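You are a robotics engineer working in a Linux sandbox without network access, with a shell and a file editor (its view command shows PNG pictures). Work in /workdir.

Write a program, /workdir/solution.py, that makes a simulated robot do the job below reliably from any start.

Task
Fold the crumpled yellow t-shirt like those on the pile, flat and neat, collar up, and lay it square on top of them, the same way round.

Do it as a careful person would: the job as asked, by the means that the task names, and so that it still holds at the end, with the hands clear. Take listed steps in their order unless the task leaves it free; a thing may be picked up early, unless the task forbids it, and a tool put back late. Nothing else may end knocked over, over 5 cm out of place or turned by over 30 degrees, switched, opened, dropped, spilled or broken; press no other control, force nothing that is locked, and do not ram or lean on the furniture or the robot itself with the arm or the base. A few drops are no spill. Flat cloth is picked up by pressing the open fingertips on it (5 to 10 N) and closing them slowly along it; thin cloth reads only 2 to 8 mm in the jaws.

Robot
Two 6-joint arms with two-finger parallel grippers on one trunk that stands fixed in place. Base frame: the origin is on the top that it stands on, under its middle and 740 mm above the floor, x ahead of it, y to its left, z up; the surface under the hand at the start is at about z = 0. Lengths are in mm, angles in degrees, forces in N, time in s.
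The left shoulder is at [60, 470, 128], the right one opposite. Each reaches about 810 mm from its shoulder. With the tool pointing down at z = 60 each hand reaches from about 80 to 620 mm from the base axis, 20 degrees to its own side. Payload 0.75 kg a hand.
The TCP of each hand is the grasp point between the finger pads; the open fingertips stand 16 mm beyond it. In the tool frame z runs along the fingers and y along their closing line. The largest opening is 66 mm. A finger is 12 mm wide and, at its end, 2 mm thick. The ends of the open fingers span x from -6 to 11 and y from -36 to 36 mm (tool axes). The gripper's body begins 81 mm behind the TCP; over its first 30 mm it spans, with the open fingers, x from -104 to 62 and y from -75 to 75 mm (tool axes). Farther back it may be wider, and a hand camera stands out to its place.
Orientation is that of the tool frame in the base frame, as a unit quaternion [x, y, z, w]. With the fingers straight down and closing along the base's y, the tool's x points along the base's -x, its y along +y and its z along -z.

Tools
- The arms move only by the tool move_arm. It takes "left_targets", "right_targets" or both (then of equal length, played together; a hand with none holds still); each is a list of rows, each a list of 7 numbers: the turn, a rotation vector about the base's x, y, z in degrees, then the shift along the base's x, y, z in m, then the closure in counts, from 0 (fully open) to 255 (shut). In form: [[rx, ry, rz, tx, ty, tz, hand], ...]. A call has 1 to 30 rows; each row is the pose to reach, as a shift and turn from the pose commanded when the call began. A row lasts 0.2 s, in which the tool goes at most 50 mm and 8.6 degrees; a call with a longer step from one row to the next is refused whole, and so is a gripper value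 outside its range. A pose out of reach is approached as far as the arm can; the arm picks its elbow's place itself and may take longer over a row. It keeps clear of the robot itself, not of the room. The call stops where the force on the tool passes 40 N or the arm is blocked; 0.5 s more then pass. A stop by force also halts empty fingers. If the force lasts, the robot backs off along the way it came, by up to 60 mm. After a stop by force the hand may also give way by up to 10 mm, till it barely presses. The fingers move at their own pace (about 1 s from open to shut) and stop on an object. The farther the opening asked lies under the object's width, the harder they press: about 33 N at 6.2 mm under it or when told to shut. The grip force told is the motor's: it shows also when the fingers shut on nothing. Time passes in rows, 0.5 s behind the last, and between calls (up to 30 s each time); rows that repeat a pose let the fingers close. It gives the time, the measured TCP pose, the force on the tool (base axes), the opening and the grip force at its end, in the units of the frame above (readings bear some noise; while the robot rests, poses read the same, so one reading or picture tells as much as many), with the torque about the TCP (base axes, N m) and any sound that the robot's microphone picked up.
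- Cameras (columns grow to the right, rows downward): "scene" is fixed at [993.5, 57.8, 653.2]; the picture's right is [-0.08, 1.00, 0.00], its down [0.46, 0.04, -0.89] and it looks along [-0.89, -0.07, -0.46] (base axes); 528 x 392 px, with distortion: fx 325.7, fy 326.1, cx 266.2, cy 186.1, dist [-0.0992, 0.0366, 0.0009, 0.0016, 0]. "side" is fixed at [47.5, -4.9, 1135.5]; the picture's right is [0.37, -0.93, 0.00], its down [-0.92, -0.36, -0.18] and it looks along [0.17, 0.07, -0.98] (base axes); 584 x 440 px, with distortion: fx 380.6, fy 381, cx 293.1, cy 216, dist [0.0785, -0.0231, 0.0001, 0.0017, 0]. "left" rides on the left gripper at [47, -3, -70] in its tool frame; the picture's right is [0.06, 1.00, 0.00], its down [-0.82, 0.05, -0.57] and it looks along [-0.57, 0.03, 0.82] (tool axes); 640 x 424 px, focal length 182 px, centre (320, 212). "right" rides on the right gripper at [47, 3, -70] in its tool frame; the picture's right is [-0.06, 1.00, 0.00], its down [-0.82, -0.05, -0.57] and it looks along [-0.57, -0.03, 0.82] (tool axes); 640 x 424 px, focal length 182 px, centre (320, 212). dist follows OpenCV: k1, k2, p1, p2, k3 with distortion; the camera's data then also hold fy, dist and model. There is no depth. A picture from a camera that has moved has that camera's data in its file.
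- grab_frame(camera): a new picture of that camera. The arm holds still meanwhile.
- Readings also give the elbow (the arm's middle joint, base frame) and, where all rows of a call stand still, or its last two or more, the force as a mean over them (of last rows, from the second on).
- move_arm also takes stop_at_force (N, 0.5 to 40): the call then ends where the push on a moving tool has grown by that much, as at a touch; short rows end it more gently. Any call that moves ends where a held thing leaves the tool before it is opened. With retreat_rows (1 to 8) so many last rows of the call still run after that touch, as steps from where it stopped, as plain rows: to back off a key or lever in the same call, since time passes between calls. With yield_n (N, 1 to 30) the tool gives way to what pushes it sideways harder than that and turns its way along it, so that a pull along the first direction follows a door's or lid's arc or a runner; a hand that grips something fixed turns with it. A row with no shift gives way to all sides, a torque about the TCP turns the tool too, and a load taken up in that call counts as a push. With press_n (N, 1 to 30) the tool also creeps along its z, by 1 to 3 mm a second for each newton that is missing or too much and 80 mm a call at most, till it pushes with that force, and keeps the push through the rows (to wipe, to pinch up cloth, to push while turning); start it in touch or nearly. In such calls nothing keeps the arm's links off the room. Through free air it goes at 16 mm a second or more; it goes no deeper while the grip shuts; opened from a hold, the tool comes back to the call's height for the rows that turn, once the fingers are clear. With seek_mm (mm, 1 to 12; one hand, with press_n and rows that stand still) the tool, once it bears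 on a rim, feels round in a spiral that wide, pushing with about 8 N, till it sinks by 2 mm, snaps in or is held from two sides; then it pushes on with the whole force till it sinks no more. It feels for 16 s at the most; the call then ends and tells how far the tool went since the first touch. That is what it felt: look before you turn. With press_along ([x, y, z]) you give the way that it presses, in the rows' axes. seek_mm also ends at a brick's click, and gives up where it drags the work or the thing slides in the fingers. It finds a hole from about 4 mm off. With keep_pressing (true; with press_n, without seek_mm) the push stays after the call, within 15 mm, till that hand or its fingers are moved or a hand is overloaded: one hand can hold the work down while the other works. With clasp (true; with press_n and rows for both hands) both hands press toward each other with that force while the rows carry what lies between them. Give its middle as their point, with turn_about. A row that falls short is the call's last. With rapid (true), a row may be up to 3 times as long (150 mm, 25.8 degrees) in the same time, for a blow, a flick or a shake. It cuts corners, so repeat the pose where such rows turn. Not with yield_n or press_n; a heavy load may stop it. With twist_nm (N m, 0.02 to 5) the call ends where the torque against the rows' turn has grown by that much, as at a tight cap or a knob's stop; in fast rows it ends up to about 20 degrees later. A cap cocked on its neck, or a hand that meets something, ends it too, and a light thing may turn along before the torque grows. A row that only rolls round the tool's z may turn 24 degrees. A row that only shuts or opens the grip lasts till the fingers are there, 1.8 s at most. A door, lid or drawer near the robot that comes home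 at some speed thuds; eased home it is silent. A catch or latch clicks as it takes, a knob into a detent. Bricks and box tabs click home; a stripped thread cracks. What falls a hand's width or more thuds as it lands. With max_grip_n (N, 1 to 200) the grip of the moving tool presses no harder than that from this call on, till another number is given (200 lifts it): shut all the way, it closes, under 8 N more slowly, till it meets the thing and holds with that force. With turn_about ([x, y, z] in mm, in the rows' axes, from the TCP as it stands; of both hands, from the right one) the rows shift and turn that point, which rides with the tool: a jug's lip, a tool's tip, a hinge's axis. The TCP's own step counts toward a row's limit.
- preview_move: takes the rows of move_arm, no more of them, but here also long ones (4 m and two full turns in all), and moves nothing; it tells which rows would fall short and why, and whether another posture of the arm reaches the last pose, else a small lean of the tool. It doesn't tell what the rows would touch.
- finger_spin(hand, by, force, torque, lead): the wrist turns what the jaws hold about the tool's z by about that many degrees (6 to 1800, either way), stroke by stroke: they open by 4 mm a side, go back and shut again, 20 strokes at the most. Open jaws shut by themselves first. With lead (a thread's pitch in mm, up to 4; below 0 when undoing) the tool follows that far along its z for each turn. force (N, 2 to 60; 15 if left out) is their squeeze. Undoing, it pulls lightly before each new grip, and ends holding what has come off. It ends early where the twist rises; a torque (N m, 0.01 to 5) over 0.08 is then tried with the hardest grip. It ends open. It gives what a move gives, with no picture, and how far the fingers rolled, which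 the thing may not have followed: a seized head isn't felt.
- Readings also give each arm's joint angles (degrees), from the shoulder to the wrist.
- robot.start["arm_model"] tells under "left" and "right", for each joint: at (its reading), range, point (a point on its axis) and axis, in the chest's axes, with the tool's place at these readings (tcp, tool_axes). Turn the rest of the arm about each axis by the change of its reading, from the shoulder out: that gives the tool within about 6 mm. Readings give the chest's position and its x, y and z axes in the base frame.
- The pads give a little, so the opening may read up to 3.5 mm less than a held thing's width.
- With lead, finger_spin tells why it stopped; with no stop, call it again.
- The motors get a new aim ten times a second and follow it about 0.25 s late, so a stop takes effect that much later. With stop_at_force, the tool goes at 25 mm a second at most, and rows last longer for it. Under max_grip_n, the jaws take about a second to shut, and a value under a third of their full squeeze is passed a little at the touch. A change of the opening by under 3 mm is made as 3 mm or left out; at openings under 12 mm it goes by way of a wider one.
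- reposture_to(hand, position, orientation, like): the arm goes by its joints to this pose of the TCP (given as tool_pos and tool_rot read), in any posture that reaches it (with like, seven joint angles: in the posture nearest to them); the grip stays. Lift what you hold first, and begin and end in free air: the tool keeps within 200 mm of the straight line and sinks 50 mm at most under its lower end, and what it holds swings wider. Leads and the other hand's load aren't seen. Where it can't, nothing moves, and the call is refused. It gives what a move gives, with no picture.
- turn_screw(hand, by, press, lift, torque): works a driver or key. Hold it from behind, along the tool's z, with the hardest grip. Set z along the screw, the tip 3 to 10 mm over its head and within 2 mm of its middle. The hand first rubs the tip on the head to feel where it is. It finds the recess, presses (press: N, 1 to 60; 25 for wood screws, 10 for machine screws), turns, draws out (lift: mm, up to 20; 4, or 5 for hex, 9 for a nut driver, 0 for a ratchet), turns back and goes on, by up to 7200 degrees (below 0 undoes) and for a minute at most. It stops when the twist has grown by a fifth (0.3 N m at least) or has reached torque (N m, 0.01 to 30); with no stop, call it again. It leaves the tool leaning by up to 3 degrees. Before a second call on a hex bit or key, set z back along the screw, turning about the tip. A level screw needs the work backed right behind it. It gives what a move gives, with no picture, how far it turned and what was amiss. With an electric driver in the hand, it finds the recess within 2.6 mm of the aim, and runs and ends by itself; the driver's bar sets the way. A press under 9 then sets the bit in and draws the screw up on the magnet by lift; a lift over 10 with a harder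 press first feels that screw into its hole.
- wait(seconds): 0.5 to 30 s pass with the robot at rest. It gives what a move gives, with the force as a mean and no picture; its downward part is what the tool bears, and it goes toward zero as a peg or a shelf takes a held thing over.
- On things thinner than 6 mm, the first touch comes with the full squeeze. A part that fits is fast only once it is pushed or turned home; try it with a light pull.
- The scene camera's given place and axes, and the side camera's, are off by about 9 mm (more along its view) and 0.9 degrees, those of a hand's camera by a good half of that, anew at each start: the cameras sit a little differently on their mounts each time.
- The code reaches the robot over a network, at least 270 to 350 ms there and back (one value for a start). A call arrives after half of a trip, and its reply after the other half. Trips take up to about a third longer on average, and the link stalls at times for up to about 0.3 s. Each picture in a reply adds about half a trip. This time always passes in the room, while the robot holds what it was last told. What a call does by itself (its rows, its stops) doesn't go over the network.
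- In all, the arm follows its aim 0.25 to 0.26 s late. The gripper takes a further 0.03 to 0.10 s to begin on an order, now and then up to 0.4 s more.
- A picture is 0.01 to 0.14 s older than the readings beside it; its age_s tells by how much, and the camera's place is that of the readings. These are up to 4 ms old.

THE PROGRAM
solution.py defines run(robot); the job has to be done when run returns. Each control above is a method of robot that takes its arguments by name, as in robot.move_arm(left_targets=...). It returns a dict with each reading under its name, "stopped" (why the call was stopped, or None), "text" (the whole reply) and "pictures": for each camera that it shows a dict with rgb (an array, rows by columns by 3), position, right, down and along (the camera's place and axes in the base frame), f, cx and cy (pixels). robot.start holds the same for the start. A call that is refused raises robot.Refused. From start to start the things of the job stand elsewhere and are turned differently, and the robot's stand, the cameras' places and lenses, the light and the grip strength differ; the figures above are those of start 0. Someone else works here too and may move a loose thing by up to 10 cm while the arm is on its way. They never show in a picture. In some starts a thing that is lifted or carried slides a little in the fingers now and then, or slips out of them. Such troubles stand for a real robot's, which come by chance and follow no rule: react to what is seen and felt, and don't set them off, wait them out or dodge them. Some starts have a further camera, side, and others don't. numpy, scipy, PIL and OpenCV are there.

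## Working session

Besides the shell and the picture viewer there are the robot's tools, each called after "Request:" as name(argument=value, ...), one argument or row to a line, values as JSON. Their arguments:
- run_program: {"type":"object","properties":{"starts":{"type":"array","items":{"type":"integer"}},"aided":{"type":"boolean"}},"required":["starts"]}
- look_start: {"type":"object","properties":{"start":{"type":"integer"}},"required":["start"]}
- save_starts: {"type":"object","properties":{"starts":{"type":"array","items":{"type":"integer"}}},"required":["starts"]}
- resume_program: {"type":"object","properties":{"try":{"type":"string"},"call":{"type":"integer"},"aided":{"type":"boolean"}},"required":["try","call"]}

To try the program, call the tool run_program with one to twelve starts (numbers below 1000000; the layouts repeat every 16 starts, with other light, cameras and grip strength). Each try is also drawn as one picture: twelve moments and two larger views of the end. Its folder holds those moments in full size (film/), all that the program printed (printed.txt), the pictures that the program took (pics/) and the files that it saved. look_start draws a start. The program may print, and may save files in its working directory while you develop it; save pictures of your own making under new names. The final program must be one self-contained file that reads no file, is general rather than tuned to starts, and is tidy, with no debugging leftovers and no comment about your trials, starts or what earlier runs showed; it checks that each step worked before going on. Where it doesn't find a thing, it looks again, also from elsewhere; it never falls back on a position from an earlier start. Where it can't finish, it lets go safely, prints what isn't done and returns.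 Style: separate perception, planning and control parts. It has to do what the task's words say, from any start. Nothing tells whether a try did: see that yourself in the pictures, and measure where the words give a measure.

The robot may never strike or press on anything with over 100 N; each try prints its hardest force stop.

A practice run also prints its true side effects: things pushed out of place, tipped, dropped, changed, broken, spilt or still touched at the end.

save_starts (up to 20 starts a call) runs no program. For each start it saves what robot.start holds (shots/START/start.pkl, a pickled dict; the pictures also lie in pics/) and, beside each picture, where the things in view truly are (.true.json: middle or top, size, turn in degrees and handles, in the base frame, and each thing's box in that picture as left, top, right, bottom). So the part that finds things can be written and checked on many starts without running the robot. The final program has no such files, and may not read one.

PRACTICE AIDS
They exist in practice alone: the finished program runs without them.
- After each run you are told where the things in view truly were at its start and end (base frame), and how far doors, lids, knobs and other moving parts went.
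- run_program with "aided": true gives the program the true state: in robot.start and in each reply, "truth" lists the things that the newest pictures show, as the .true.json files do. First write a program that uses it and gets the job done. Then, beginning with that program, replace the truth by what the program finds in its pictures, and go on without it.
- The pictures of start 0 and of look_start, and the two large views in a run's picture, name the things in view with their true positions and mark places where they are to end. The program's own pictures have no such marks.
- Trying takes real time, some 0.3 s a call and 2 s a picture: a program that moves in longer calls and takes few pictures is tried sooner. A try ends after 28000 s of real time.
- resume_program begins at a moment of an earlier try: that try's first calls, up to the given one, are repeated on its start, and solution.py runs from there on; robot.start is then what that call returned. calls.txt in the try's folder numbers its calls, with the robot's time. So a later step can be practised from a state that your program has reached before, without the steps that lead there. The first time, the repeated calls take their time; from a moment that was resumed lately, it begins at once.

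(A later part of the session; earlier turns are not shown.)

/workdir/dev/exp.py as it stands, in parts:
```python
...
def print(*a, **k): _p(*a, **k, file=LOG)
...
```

View /workdir/view/a.png

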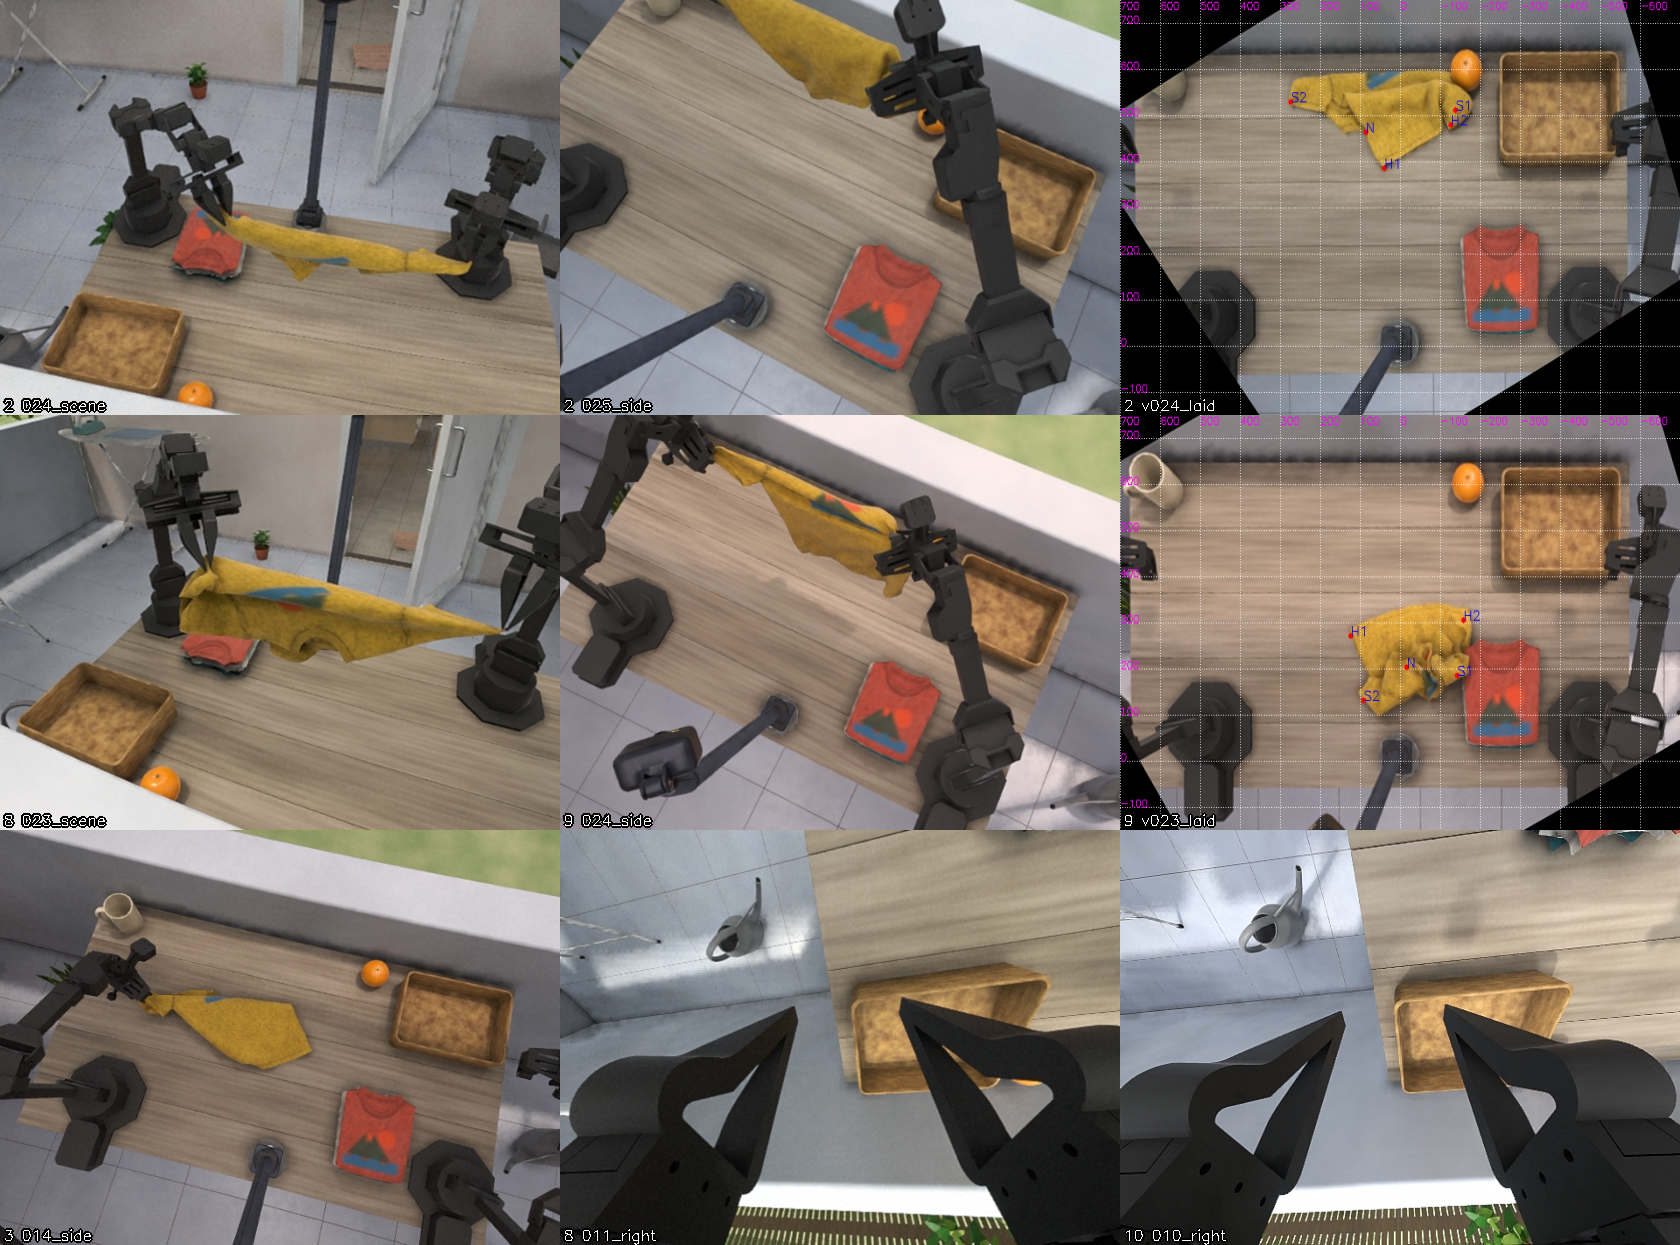

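View /workdir/view/a.png

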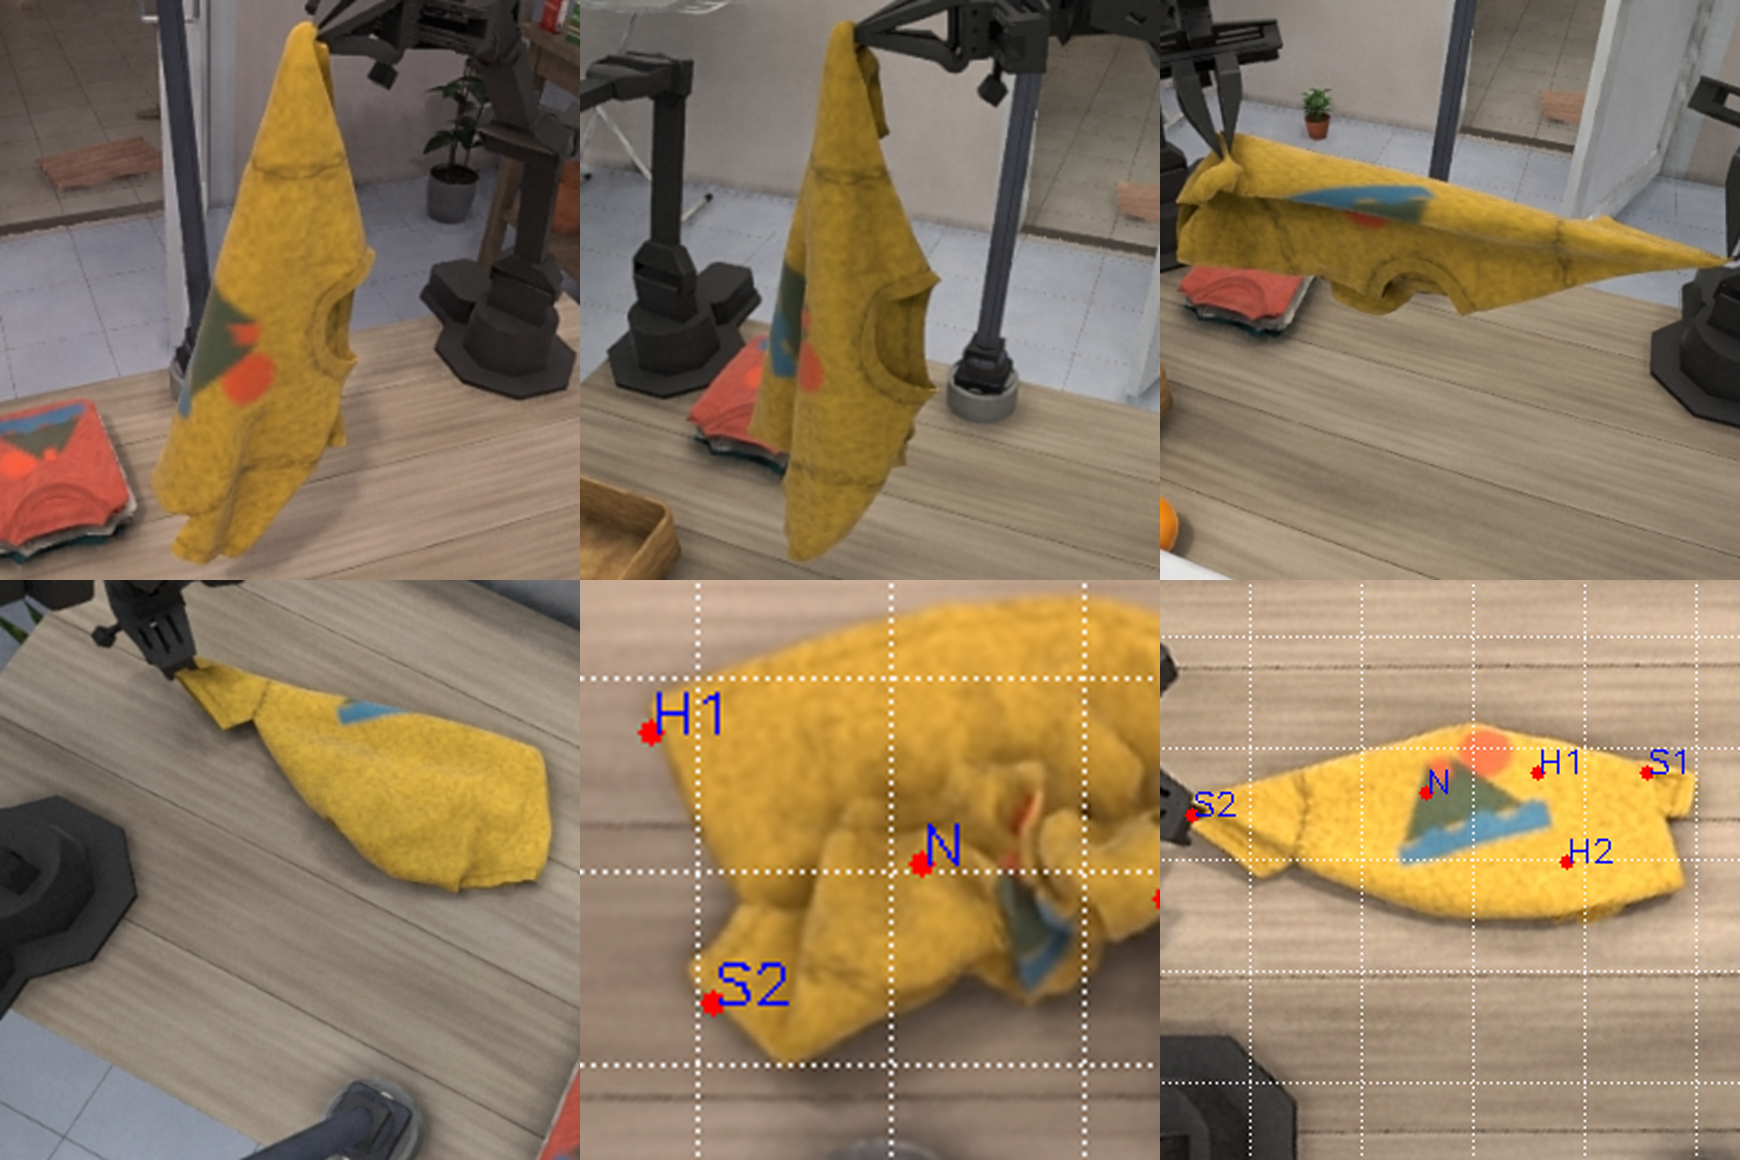

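```bash
cd /workdir; cat > dev/jit.py <<'E'
"""Tiny Python-subset -> x86-64 compiler for the local cloth model. Names starting with i,j,k,n,m are ints."""
import ast, ctypes, mmap, struct, numpy as np
_keep = []
def compile_src(src, arrays):
    code = bytearray(); slots = {}; labels = []; fix = []; loops = []
    def E(h, *rest):
        code.extend(bytes.fromhex(h))
        for r in rest: code.extend(r if isinstance(r, bytes) else bytes([r]))
    def slot(n): return struct.pack('<i', -8*(1+slots.setdefault(n, len(slots))))
    def lab(): labels.append(None); return len(labels)-1
    def put(l): labels[l] = len(code)
    def jmp(l, cc=None):
        E('e9') if cc is None else E('0f', cc)
        fix.append((len(code), l)); E('00000000')
    def isint(e):
        if isinstance(e, ast.Constant): return isinstance(e.value, int)
        if isinstance(e, ast.Name): return e.id[0] in 'ijknm'
        if isinstance(e, ast.Subscript): return arrays[e.value.id].dtype == np.int64
        if isinstance(e, ast.BinOp): return not isinstance(e.op, ast.Div) and isint(e.left) and isint(e.right)
        if isinstance(e, ast.UnaryOp): return isint(e.operand)
        if isinstance(e, ast.Call): return e.func.id == 'int'
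    def base(e, d):
        off = 0; s = e.slice
        if isinstance(s, ast.BinOp) and isinstance(s.op, ast.Add) and isinstance(s.right, ast.Constant): off = s.right.value; s = s.left
        I(s, d); E('48b9', struct.pack('<q', arrays[e.value.id].ctypes.data + 8*off))
    def I2(a, b, d):
        if isinstance(b, ast.Name): I(a, d); E('488b8d', slot(b.id))
        elif isinstance(b, ast.Constant): I(a, d); E('48c7c1', struct.pack('<i', b.value))
        else: I(a, d); E('50'); I(b, d); E('4889c158')
    def I(e, d=0):
        assert isint(e), ast.unparse(e)
        if isinstance(e, ast.Constant): E('48c7c0', struct.pack('<i', e.value))
        elif isinstance(e, ast.Name): E('488b85', slot(e.id))
        elif isinstance(e, ast.Subscript): base(e, d); E('488b04c1')
        elif isinstance(e, ast.UnaryOp): I(e.operand, d); E('48f7d8')
        elif isinstance(e, ast.Call): F(e.args[0], d); E('f2480f2c', 0xc0|d)
        else: I2(e.left, e.right, d); E({ast.Add: '4801c8', ast.Sub: '4829c8', ast.Mult: '480fafc1'}[type(e.op)])
    def op(o, a, b, d):
        F(a, d)
        if isinstance(b, ast.Name) and not isint(b): E('f20f', o, 0x85|d<<3, slot(b.id))
        else: F(b, d+1); E('f20f', o, 0xc0|d<<3|(d+1))
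    def F(e, d=0):
        assert d < 8
        if isinstance(e, ast.Constant): E('48b8', struct.pack('<d', float(e.value))); E('66480f6e', 0xc0|d<<3)
        elif isint(e): I(e, d); E('0f57', 0xc0|d<<3|d); E('f2480f2a', 0xc0|d<<3)
        elif isinstance(e, ast.Name): E('f20f10', 0x85|d<<3, slot(e.id))
        elif isinstance(e, ast.Subscript): base(e, d); E('f20f10', 4|d<<3, 0xc1)
        elif isinstance(e, ast.UnaryOp): op(0x5c, ast.Constant(0.), e.operand, d)
        elif isinstance(e, ast.Call):
            if e.func.id == 'sqrt': F(e.args[0], d); E('f20f51', 0xc0|d<<3|d)
            else: op({'min': 0x5d, 'max': 0x5f}[e.func.id], *e.args, d)
        else: op({ast.Add: 0x58, ast.Mult: 0x59, ast.Sub: 0x5c, ast.Div: 0x5e}[type(e.op)], e.left, e.right, d)
    def unless(c, l):
        if isinstance(c, ast.BoolOp):
            if isinstance(c.op, ast.And):
                for v in c.values: unless(v, l)
            else:
                ok = lab()
                for v in c.values: nx = lab(); unless(v, nx); jmp(ok); put(nx)
                jmp(l); put(ok)
            return
        a, b, o = c.left, c.comparators[0], type(c.ops[0])
        if isint(a) and isint(b):
            I2(a, b, 0); E('4839c8'); jmp(l, {ast.Lt: 0x8d, ast.LtE: 0x8f, ast.Gt: 0x8e, ast.GtE: 0x8c, ast.Eq: 0x85, ast.NotEq: 0x84}[o])
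        else:
            F(a, 0); F(b, 1); E('660f2ec1'); jmp(l, {ast.Lt: 0x83, ast.LtE: 0x87, ast.Gt: 0x86, ast.GtE: 0x82, ast.Eq: 0x85, ast.NotEq: 0x84}[o])
    def assign(t, v):
        if isint(t):
            I(v)
            if isinstance(t, ast.Name): E('488985', slot(t.id))
            else: E('50'); base(t, 0); E('5a488914c1')
        else:
            F(v, 0)
            if isinstance(t, ast.Name): E('f20f1185', slot(t.id))
            else: base(t, 1); E('f20f1104c1')
    def block(b):
        for s in b:
            if isinstance(s, ast.Assign): assign(s.targets[0], s.value)
            elif isinstance(s, ast.AugAssign): assign(s.target, ast.BinOp(s.target, s.op, s.value))
            elif isinstance(s, ast.If):
                el, end = lab(), lab(); unless(s.test, el); block(s.body)
                if s.orelse: jmp(end)
                put(el); block(s.orelse); put(end)
            elif isinstance(s, ast.For):
                a = list(s.iter.args)
                if len(a) == 1: a = [ast.Constant(0)] + a
                if len(a) == 2: a.append(ast.Constant(1))
                top, nxt, end = lab(), lab(), lab(); lim = ast.Name('n_%d' % top)
                assign(s.target, a[0]); assign(lim, a[1]); put(top)
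                unless(ast.Compare(s.target, [ast.Lt()], [lim]), end)
                loops.append((nxt, end)); block(s.body); loops.pop()
                put(nxt); assign(s.target, ast.BinOp(s.target, ast.Add(), a[2])); jmp(top); put(end)
            elif isinstance(s, ast.Continue): jmp(loops[-1][0])
            elif isinstance(s, ast.Break): jmp(loops[-1][1])
            else: raise SyntaxError(ast.unparse(s))
    E('554889e54881ec00100000'); block(ast.parse(src).body); E('c9c3')
    for at, l in fix: code[at:at+4] = struct.pack('<i', labels[l]-at-4)
    m = mmap.mmap(-1, len(code), prot=7); m.write(code); _keep.append((m, dict(arrays)))
    return ctypes.CFUNCTYPE(None)(ctypes.addressof(ctypes.c_char.from_buffer(m)))
E
cat > dev/cloth.py <<'E'
"""Rough single-sheet cloth model (mm, s) used only to debug logic offline."""
import re, numpy as np, cv2
from scipy.spatial import Delaunay
from jit import compile_src
HALF = [(145,0),(145,255),(185,240),(243,308),(145,370),(55,400)]
OUTLINE = np.array(HALF + [(0,388)] + [(-u,v) for u,v in HALF[::-1]], float)
def vec(src):
    out = []
    for l in src.split('\n'):
        l = re.sub(r'dot\((\w+),(\w+)\)', r'(\1_0*\2_0+\1_1*\2_1+\1_2*\2_2)', l)
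        out += [l.replace('@', '_%d' % c).replace('$', str(c)) for c in range(3)] if '@' in l or '$' in l else [l]
    return '\n'.join(out)
DETECT = '''
    nc = 0
    for k in range(0, nt*3, 3):
        i1 = T[k]; i2 = T[k+1]; i3 = T[k+2]
        c@ = (X[i1+$]+X[i2+$]+X[i3+$])/3
        a@ = X[i2+$]-X[i1+$]
        b@ = X[i3+$]-X[i1+$]
        aa = dot(a,a); ab = dot(a,b); bb = dot(b,b); det = aa*bb-ab*ab+1e-9
        for i0 in range(0, nv*3, 3):
            q_0 = X[i0]-c_0; q_1 = X[i0+1]-c_1; q_2 = X[i0+2]-c_2
            if dot(q,q) > 560.0: continue
            if i0 == i1 or i0 == i2 or i0 == i3: continue
            p@ = X[i0+$]-X[i1+$]
            pa = dot(p,a); pb = dot(p,b)
            u = (bb*pa-ab*pb)/det; v = (aa*pb-ab*pa)/det
            if u < -0.15 or v < -0.15 or u+v > 1.15: continue
            u = max(u, 0.0); v = max(v, 0.0); s = max(u+v, 1.0); u = u/s; v = v/s
            d@ = p@-u*a@-v*b@
            l = sqrt(dot(d,d))+1e-9
            if l > gap or nc > 19000: continue
            j = nc*4; CI[j] = i0; CI[j+1] = i1; CI[j+2] = i2; CI[j+3] = i3
            CW[j] = 1.0; CW[j+1] = u+v-1; CW[j+2] = -u; CW[j+3] = -v
            CN[j+$] = d@/l
            nc += 1
    for k in range(0, ne*2, 2):
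        i0 = ED[k]; i1 = ED[k+1]; j = k*2
        EM[j+$] = (X[i0+$]+X[i1+$])*0.5
    for k in range(0, ne*2, 2):
        i0 = ED[k]; i1 = ED[k+1]; j = k*2
        c@ = EM[j+$]
        a@ = X[i1+$]-X[i0+$]
        aa = dot(a,a)
        for m in range(j+4, ne*4, 4):
            q_0 = EM[m]-c_0; q_1 = EM[m+1]-c_1; q_2 = EM[m+2]-c_2
            if dot(q,q) > 560.0: continue
            i2 = E4[m]; i3 = E4[m+1]
            if i0 == i2 or i0 == i3 or i1 == i2 or i1 == i3: continue
            b@ = X[i3+$]-X[i2+$]
            p@ = X[i0+$]-X[i2+$]
            ab = dot(a,b); bb = dot(b,b); pa = dot(p,a); pb = dot(p,b); det = aa*bb-ab*ab
            if det < 0.01*aa*bb: continue
            u = (ab*pb-bb*pa)/det; v = (aa*pb-ab*pa)/det
            if u < 0.0 or u > 1.0 or v < 0.0 or v > 1.0: continue
            d@ = p@+u*a@-v*b@
            l = sqrt(dot(d,d))+1e-9
            if l > gap or nc > 19000: continue
            j = nc*4; CI[j] = i0; CI[j+1] = i1; CI[j+2] = i2; CI[j+3] = i3
            CW[j] = 1-u; CW[j+1] = u; CW[j+2] = v-1; CW[j+3] = -v
            CN[j+$] = d@/l
            nc += 1
'''
STEP = vec('''
nv = N[0]; ne = N[1]; nt = N[2]; nb = N[3]
dt = P[0]; th = P[1]; gap = P[2]; fc = P[3]; ft = P[4]; damp = 1-P[5]*dt; comp = P[6]; kk = 0; bend = P[7]*dt*dt; visc = P[8]
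px0 = P[10]; px1 = P[11]; py0 = P[12]; py1 = P[13]; pz = P[14]
for it in range(N[4]):
''' + DETECT + '''
    for isub in range(8):
        kk += 1; frac = kk/(8.0*N[4])
        for i in range(0, nv*3, 3):
            O[i+$] = X[i+$]
            X[i+$] += V[i+$]*damp
            X[i+2] -= 9810*dt*dt
        for k in range(0, nb*4, 4):
            i0 = B[k]; i1 = B[k+1]; i2 = B[k+2]; i3 = B[k+3]
            w0 = BW[k]; w1 = BW[k+1]; w2 = BW[k+2]; w3 = BW[k+3]
            d@ = bend*(w0*O[i0+$]+w1*O[i1+$]+w2*O[i2+$]+w3*O[i3+$]+visc*(w0*V[i0+$]+w1*V[i1+$]+w2*V[i2+$]+w3*V[i3+$]))
            X[i0+$] -= w0*d@
            X[i1+$] -= w1*d@
            X[i2+$] -= w2*d@
            X[i3+$] -= w3*d@
        for i in range(0, nv*3, 3):
            if W[i] < 0.5:
                X[i+$] = A0[i+$]+(A1[i+$]-A0[i+$])*frac
        for irep in range(2):
            for k in range(ne):
                i0 = ED[k*2]; i1 = ED[k*2+1]; w0 = W[i0]; w1 = W[i1]
                d@ = X[i1+$]-X[i0+$]
                l = sqrt(dot(d,d))+1e-9; s = (l-L0[k])/(l*(w0+w1+1e-9))
                if s < 0.0: s = s*comp
                w0 = w0*s; w1 = w1*s
                X[i0+$] += w0*d@
                X[i1+$] -= w1*d@
        for k in range(0, nc*4, 4):
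            i0 = CI[k]; i1 = CI[k+1]; i2 = CI[k+2]; i3 = CI[k+3]
            w0 = CW[k]; w1 = CW[k+1]; w2 = CW[k+2]; w3 = CW[k+3]
            d@ = w0*X[i0+$]+w1*X[i1+$]+w2*X[i2+$]+w3*X[i3+$]
            e@ = CN[k+$]
            pen = th-dot(d,e)
            if pen < 0.0: continue
            u0 = w0*W[i0]; u1 = w1*W[i1]; u2 = w2*W[i2]; u3 = w3*W[i3]; s = u0*w0+u1*w1+u2*w2+u3*w3
            if s < 0.1: continue
            r@ = d@-(w0*O[i0+$]+w1*O[i1+$]+w2*O[i2+$]+w3*O[i3+$])
            rn = dot(r,e); pen = min(pen, 0.12-min(rn, 0.0))
            r@ -= rn*e@
            f = min(1.0, fc*pen/(sqrt(dot(r,r))+1e-12))
            d@ = (pen*e@-f*r@)/s
            X[i0+$] += u0*d@
            X[i1+$] += u1*d@
            X[i2+$] += u2*d@
            X[i3+$] += u3*d@
        for i in range(0, nv*3, 3):
            if W[i] > 0.5:
                fl = th*0.5
                if X[i] > px0 and X[i] < px1 and X[i+1] > py0 and X[i+1] < py1:
                    if O[i+2] > pz-6: fl += pz
                    else:
                        X[i] = O[i]; X[i+1] = O[i+1]
                if X[i] > 638.0 and X[i+2] < 210.0: X[i] = 638.0
                pen = fl-X[i+2]
                if pen > 0.0:
                    X[i+2] = fl; dx = X[i]-O[i]; dy = X[i+1]-O[i+1]
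                    f = min(1.0, ft*pen/(sqrt(dx*dx+dy*dy)+1e-12)); X[i] -= f*dx; X[i+1] -= f*dy
            V[i+$] = X[i+$]-O[i+$]
N[5] = nc
''')
def inside(p): return cv2.pointPolygonTest(OUTLINE.astype(np.float32), (float(p[0]), float(p[1])), True)
class Cloth:
    def __init__(s, h=20, ell=20, mu_c=0.5, mu_t=0.5, comp=0.05, th=3.0):
        pts = []
        for a, b in zip(OUTLINE, np.roll(OUTLINE, -1, 0)):
            n = max(1, round(np.linalg.norm(b-a)/h)); pts += [a+(b-a)*i/n for i in range(n)]
        nbd = len(pts)
        for r, u in enumerate(np.arange(-20, 21)*h*0.866):
            pts += [p for p in ((u, v+(r % 2)*h/2) for v in np.arange(0, 420, h)) if inside(p) > 0.55*h]
        uv = np.array(pts, float)
        for _ in range(4):
            T = np.array([t for t in Delaunay(uv).simplices if inside(uv[t].mean(0)) > 1])
            acc = 0*uv; cnt = np.zeros(len(uv))
            for k in range(3): np.add.at(acc, T[:, k], uv[T[:, k-1]]+uv[T[:, k-2]]); np.add.at(cnt, T[:, k], 2)
            uv[nbd:] = (acc/cnt[:, None])[nbd:]
        ed = {}
        for t in T:
            for k in range(3): ed.setdefault(tuple(sorted((t[k], t[k-1]))), []).append(t[k-2])
        E = np.array(list(ed)); B = []; BW = []
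        cr = lambda a, b: abs(a[0]*b[1]-a[1]*b[0]); cot = lambda a, b: a@b/cr(a, b)
        area = sum(cr(uv[t[1]]-uv[t[0]], uv[t[2]]-uv[t[0]]) for t in T)/2
        for (a, b), o in ed.items():
            if len(o) < 2: continue
            e0, e1, e2, e3, e4 = uv[b]-uv[a], uv[o[0]]-uv[a], uv[o[1]]-uv[a], uv[o[0]]-uv[b], uv[o[1]]-uv[b]
            c1, c2, c3, c4 = cot(e0, e1), cot(e0, e2), cot(-e0, e3), cot(-e0, e4)
            B.append((a, b, *o)); BW.append(np.array([c3+c4, c1+c2, -c1-c3, -c2-c4])*np.sqrt(1/((cr(e0, e1)+cr(e0, e2))/2)/(area/len(uv))))
        s.uv, s.T, s.E, s.area = uv, T, E, area; n = len(uv); I = lambda a: np.ascontiguousarray(a, np.int64)
        s.X = np.c_[uv, np.full(n, 2.)].copy(); s.V = 0*s.X; s.W = np.ones((n, 3)); s.A0 = 0*s.X; s.A1 = 0*s.X
        s.P = np.array([0.00083333, th, 11, mu_c, mu_t, 3, comp, 9810*ell**3, 3., 0, 20, 250, -346, -156, 62], float)
        s.N = I([n, len(E), len(T), len(B), 3, 0])
        s.fn = compile_src(STEP, dict(X=s.X, V=s.V, W=s.W, O=0*s.X, A0=s.A0, A1=s.A1, P=s.P, N=s.N, T=I(T*3), ED=I(E*3), E4=I(np.c_[E*3, E]), EM=np.zeros(4*len(E)),
            L0=np.linalg.norm(uv[E[:, 0]]-uv[E[:, 1]], axis=1), B=I(np.array(B)*3), BW=np.array(BW), CI=I(np.zeros(80000)), CW=np.zeros(80000), CN=np.zeros(80000)))
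        near = lambda p: int(np.argmin(np.linalg.norm(uv-p, axis=1)))
        s.keys = [near(p) for p in (OUTLINE[-1], OUTLINE[0], OUTLINE[-4], OUTLINE[3], OUTLINE[6])]
    def step(s, idx=(), target=None):
        """advance 0.02 s with vertices idx driven to target"""
        s.W[:] = 1
        if len(idx): s.W[idx] = 0; s.A0[idx] = s.X[idx]; s.A1[idx] = target
        s.fn()
RASTER = '''
nw = N[1]; nh = N[2]
for k in range(0, N[0]*9, 9):
    x0 = Q[k]; y0 = Q[k+1]; z0 = Q[k+2]; x1 = Q[k+3]; y1 = Q[k+4]; z1 = Q[k+5]; x2 = Q[k+6]; y2 = Q[k+7]; z2 = Q[k+8]
    det = (x1-x0)*(y2-y0)-(x2-x0)*(y1-y0)
    if det*det < 1e-9 or z0 < 5.0 or z1 < 5.0 or z2 < 5.0: continue
    for j in range(int(max(0.0, min(y0, min(y1, y2)))), int(min(nh-1.0, max(y0, max(y1, y2))))+1):
        for i in range(int(max(0.0, min(x0, min(x1, x2)))), int(min(nw-1.0, max(x0, max(x1, x2))))+1):
            u = ((i-x0)*(y2-y0)-(x2-x0)*(j-y0))/det; v = ((x1-x0)*(j-y0)-(i-x0)*(y1-y0))/det
            if u < 0.0 or v < 0.0 or u+v > 1.0: continue
            z = 1/((1-u-v)/z0+u/z1+v/z2); m = (j*nw+i)*4
            if z < G[m]:
                G[m] = z; G[m+1] = k/9; G[m+2] = u*z/z1; G[m+3] = v*z/z2
'''
_Q = np.zeros((4000, 3, 3)); _G = np.zeros(4*1300*900); _N = np.zeros(3, np.int64); _r = compile_src(RASTER, dict(Q=_Q, G=_G, N=_N))
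def raster(tri, w, h):
    _Q[:len(tri)] = tri; _N[:] = len(tri), w, h; G = _G[:4*w*h].reshape(h, w, 4); G[..., 0] = 1e9; G[..., 1] = -1; _r(); return G
def texture():
    t = np.zeros((420, 520, 3), np.uint8); t[:] = (200, 163, 55); back = t.copy(); f = lambda p: (np.array(p)+(260, 0)).astype(np.int32)
    cv2.circle(t, tuple(map(int, f((36, 283)))), 27, (235, 95, 60), -1)
    cv2.fillPoly(t, [f([(-66, 215), (50, 215), (-4, 285), (-20, 285)])], (85, 95, 70))
    cv2.fillPoly(t, [f([(-22, 280), (-4, 280), (-4, 298), (-22, 298)])], (235, 95, 60))
    cv2.fillPoly(t, [f([(-75, 195), (75, 195), (75, 220), (-75, 220)])], (80, 130, 170))
    return t, back
if __name__ == '__main__':
    import time
    c = Cloth(); print(c.N, c.area); c.X[:, :2] += (300, 0); k = [c.keys[3]]; p = c.X[k].copy(); t = time.time()
    for i in range(200): c.step(k, p+np.array([-150, -100, 560])*min(1, i/120))
    print(time.time()-t, c.N, c.X[c.keys].round(), np.abs(c.V).max()/c.P[0])
E
cd dev && python3 cloth.py
```

```text
[ 388 1081  694 1001    3    0] 127499.99999999975
2.6522634029388428 [ 388 1081  694 1001    3  162] [[381. 128.  59.]
 [434. 242. 206.]
 [420. 256.  69.]
 [393. 208. 562.]
 [451. 191. 312.]] 18.644988989925675
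```

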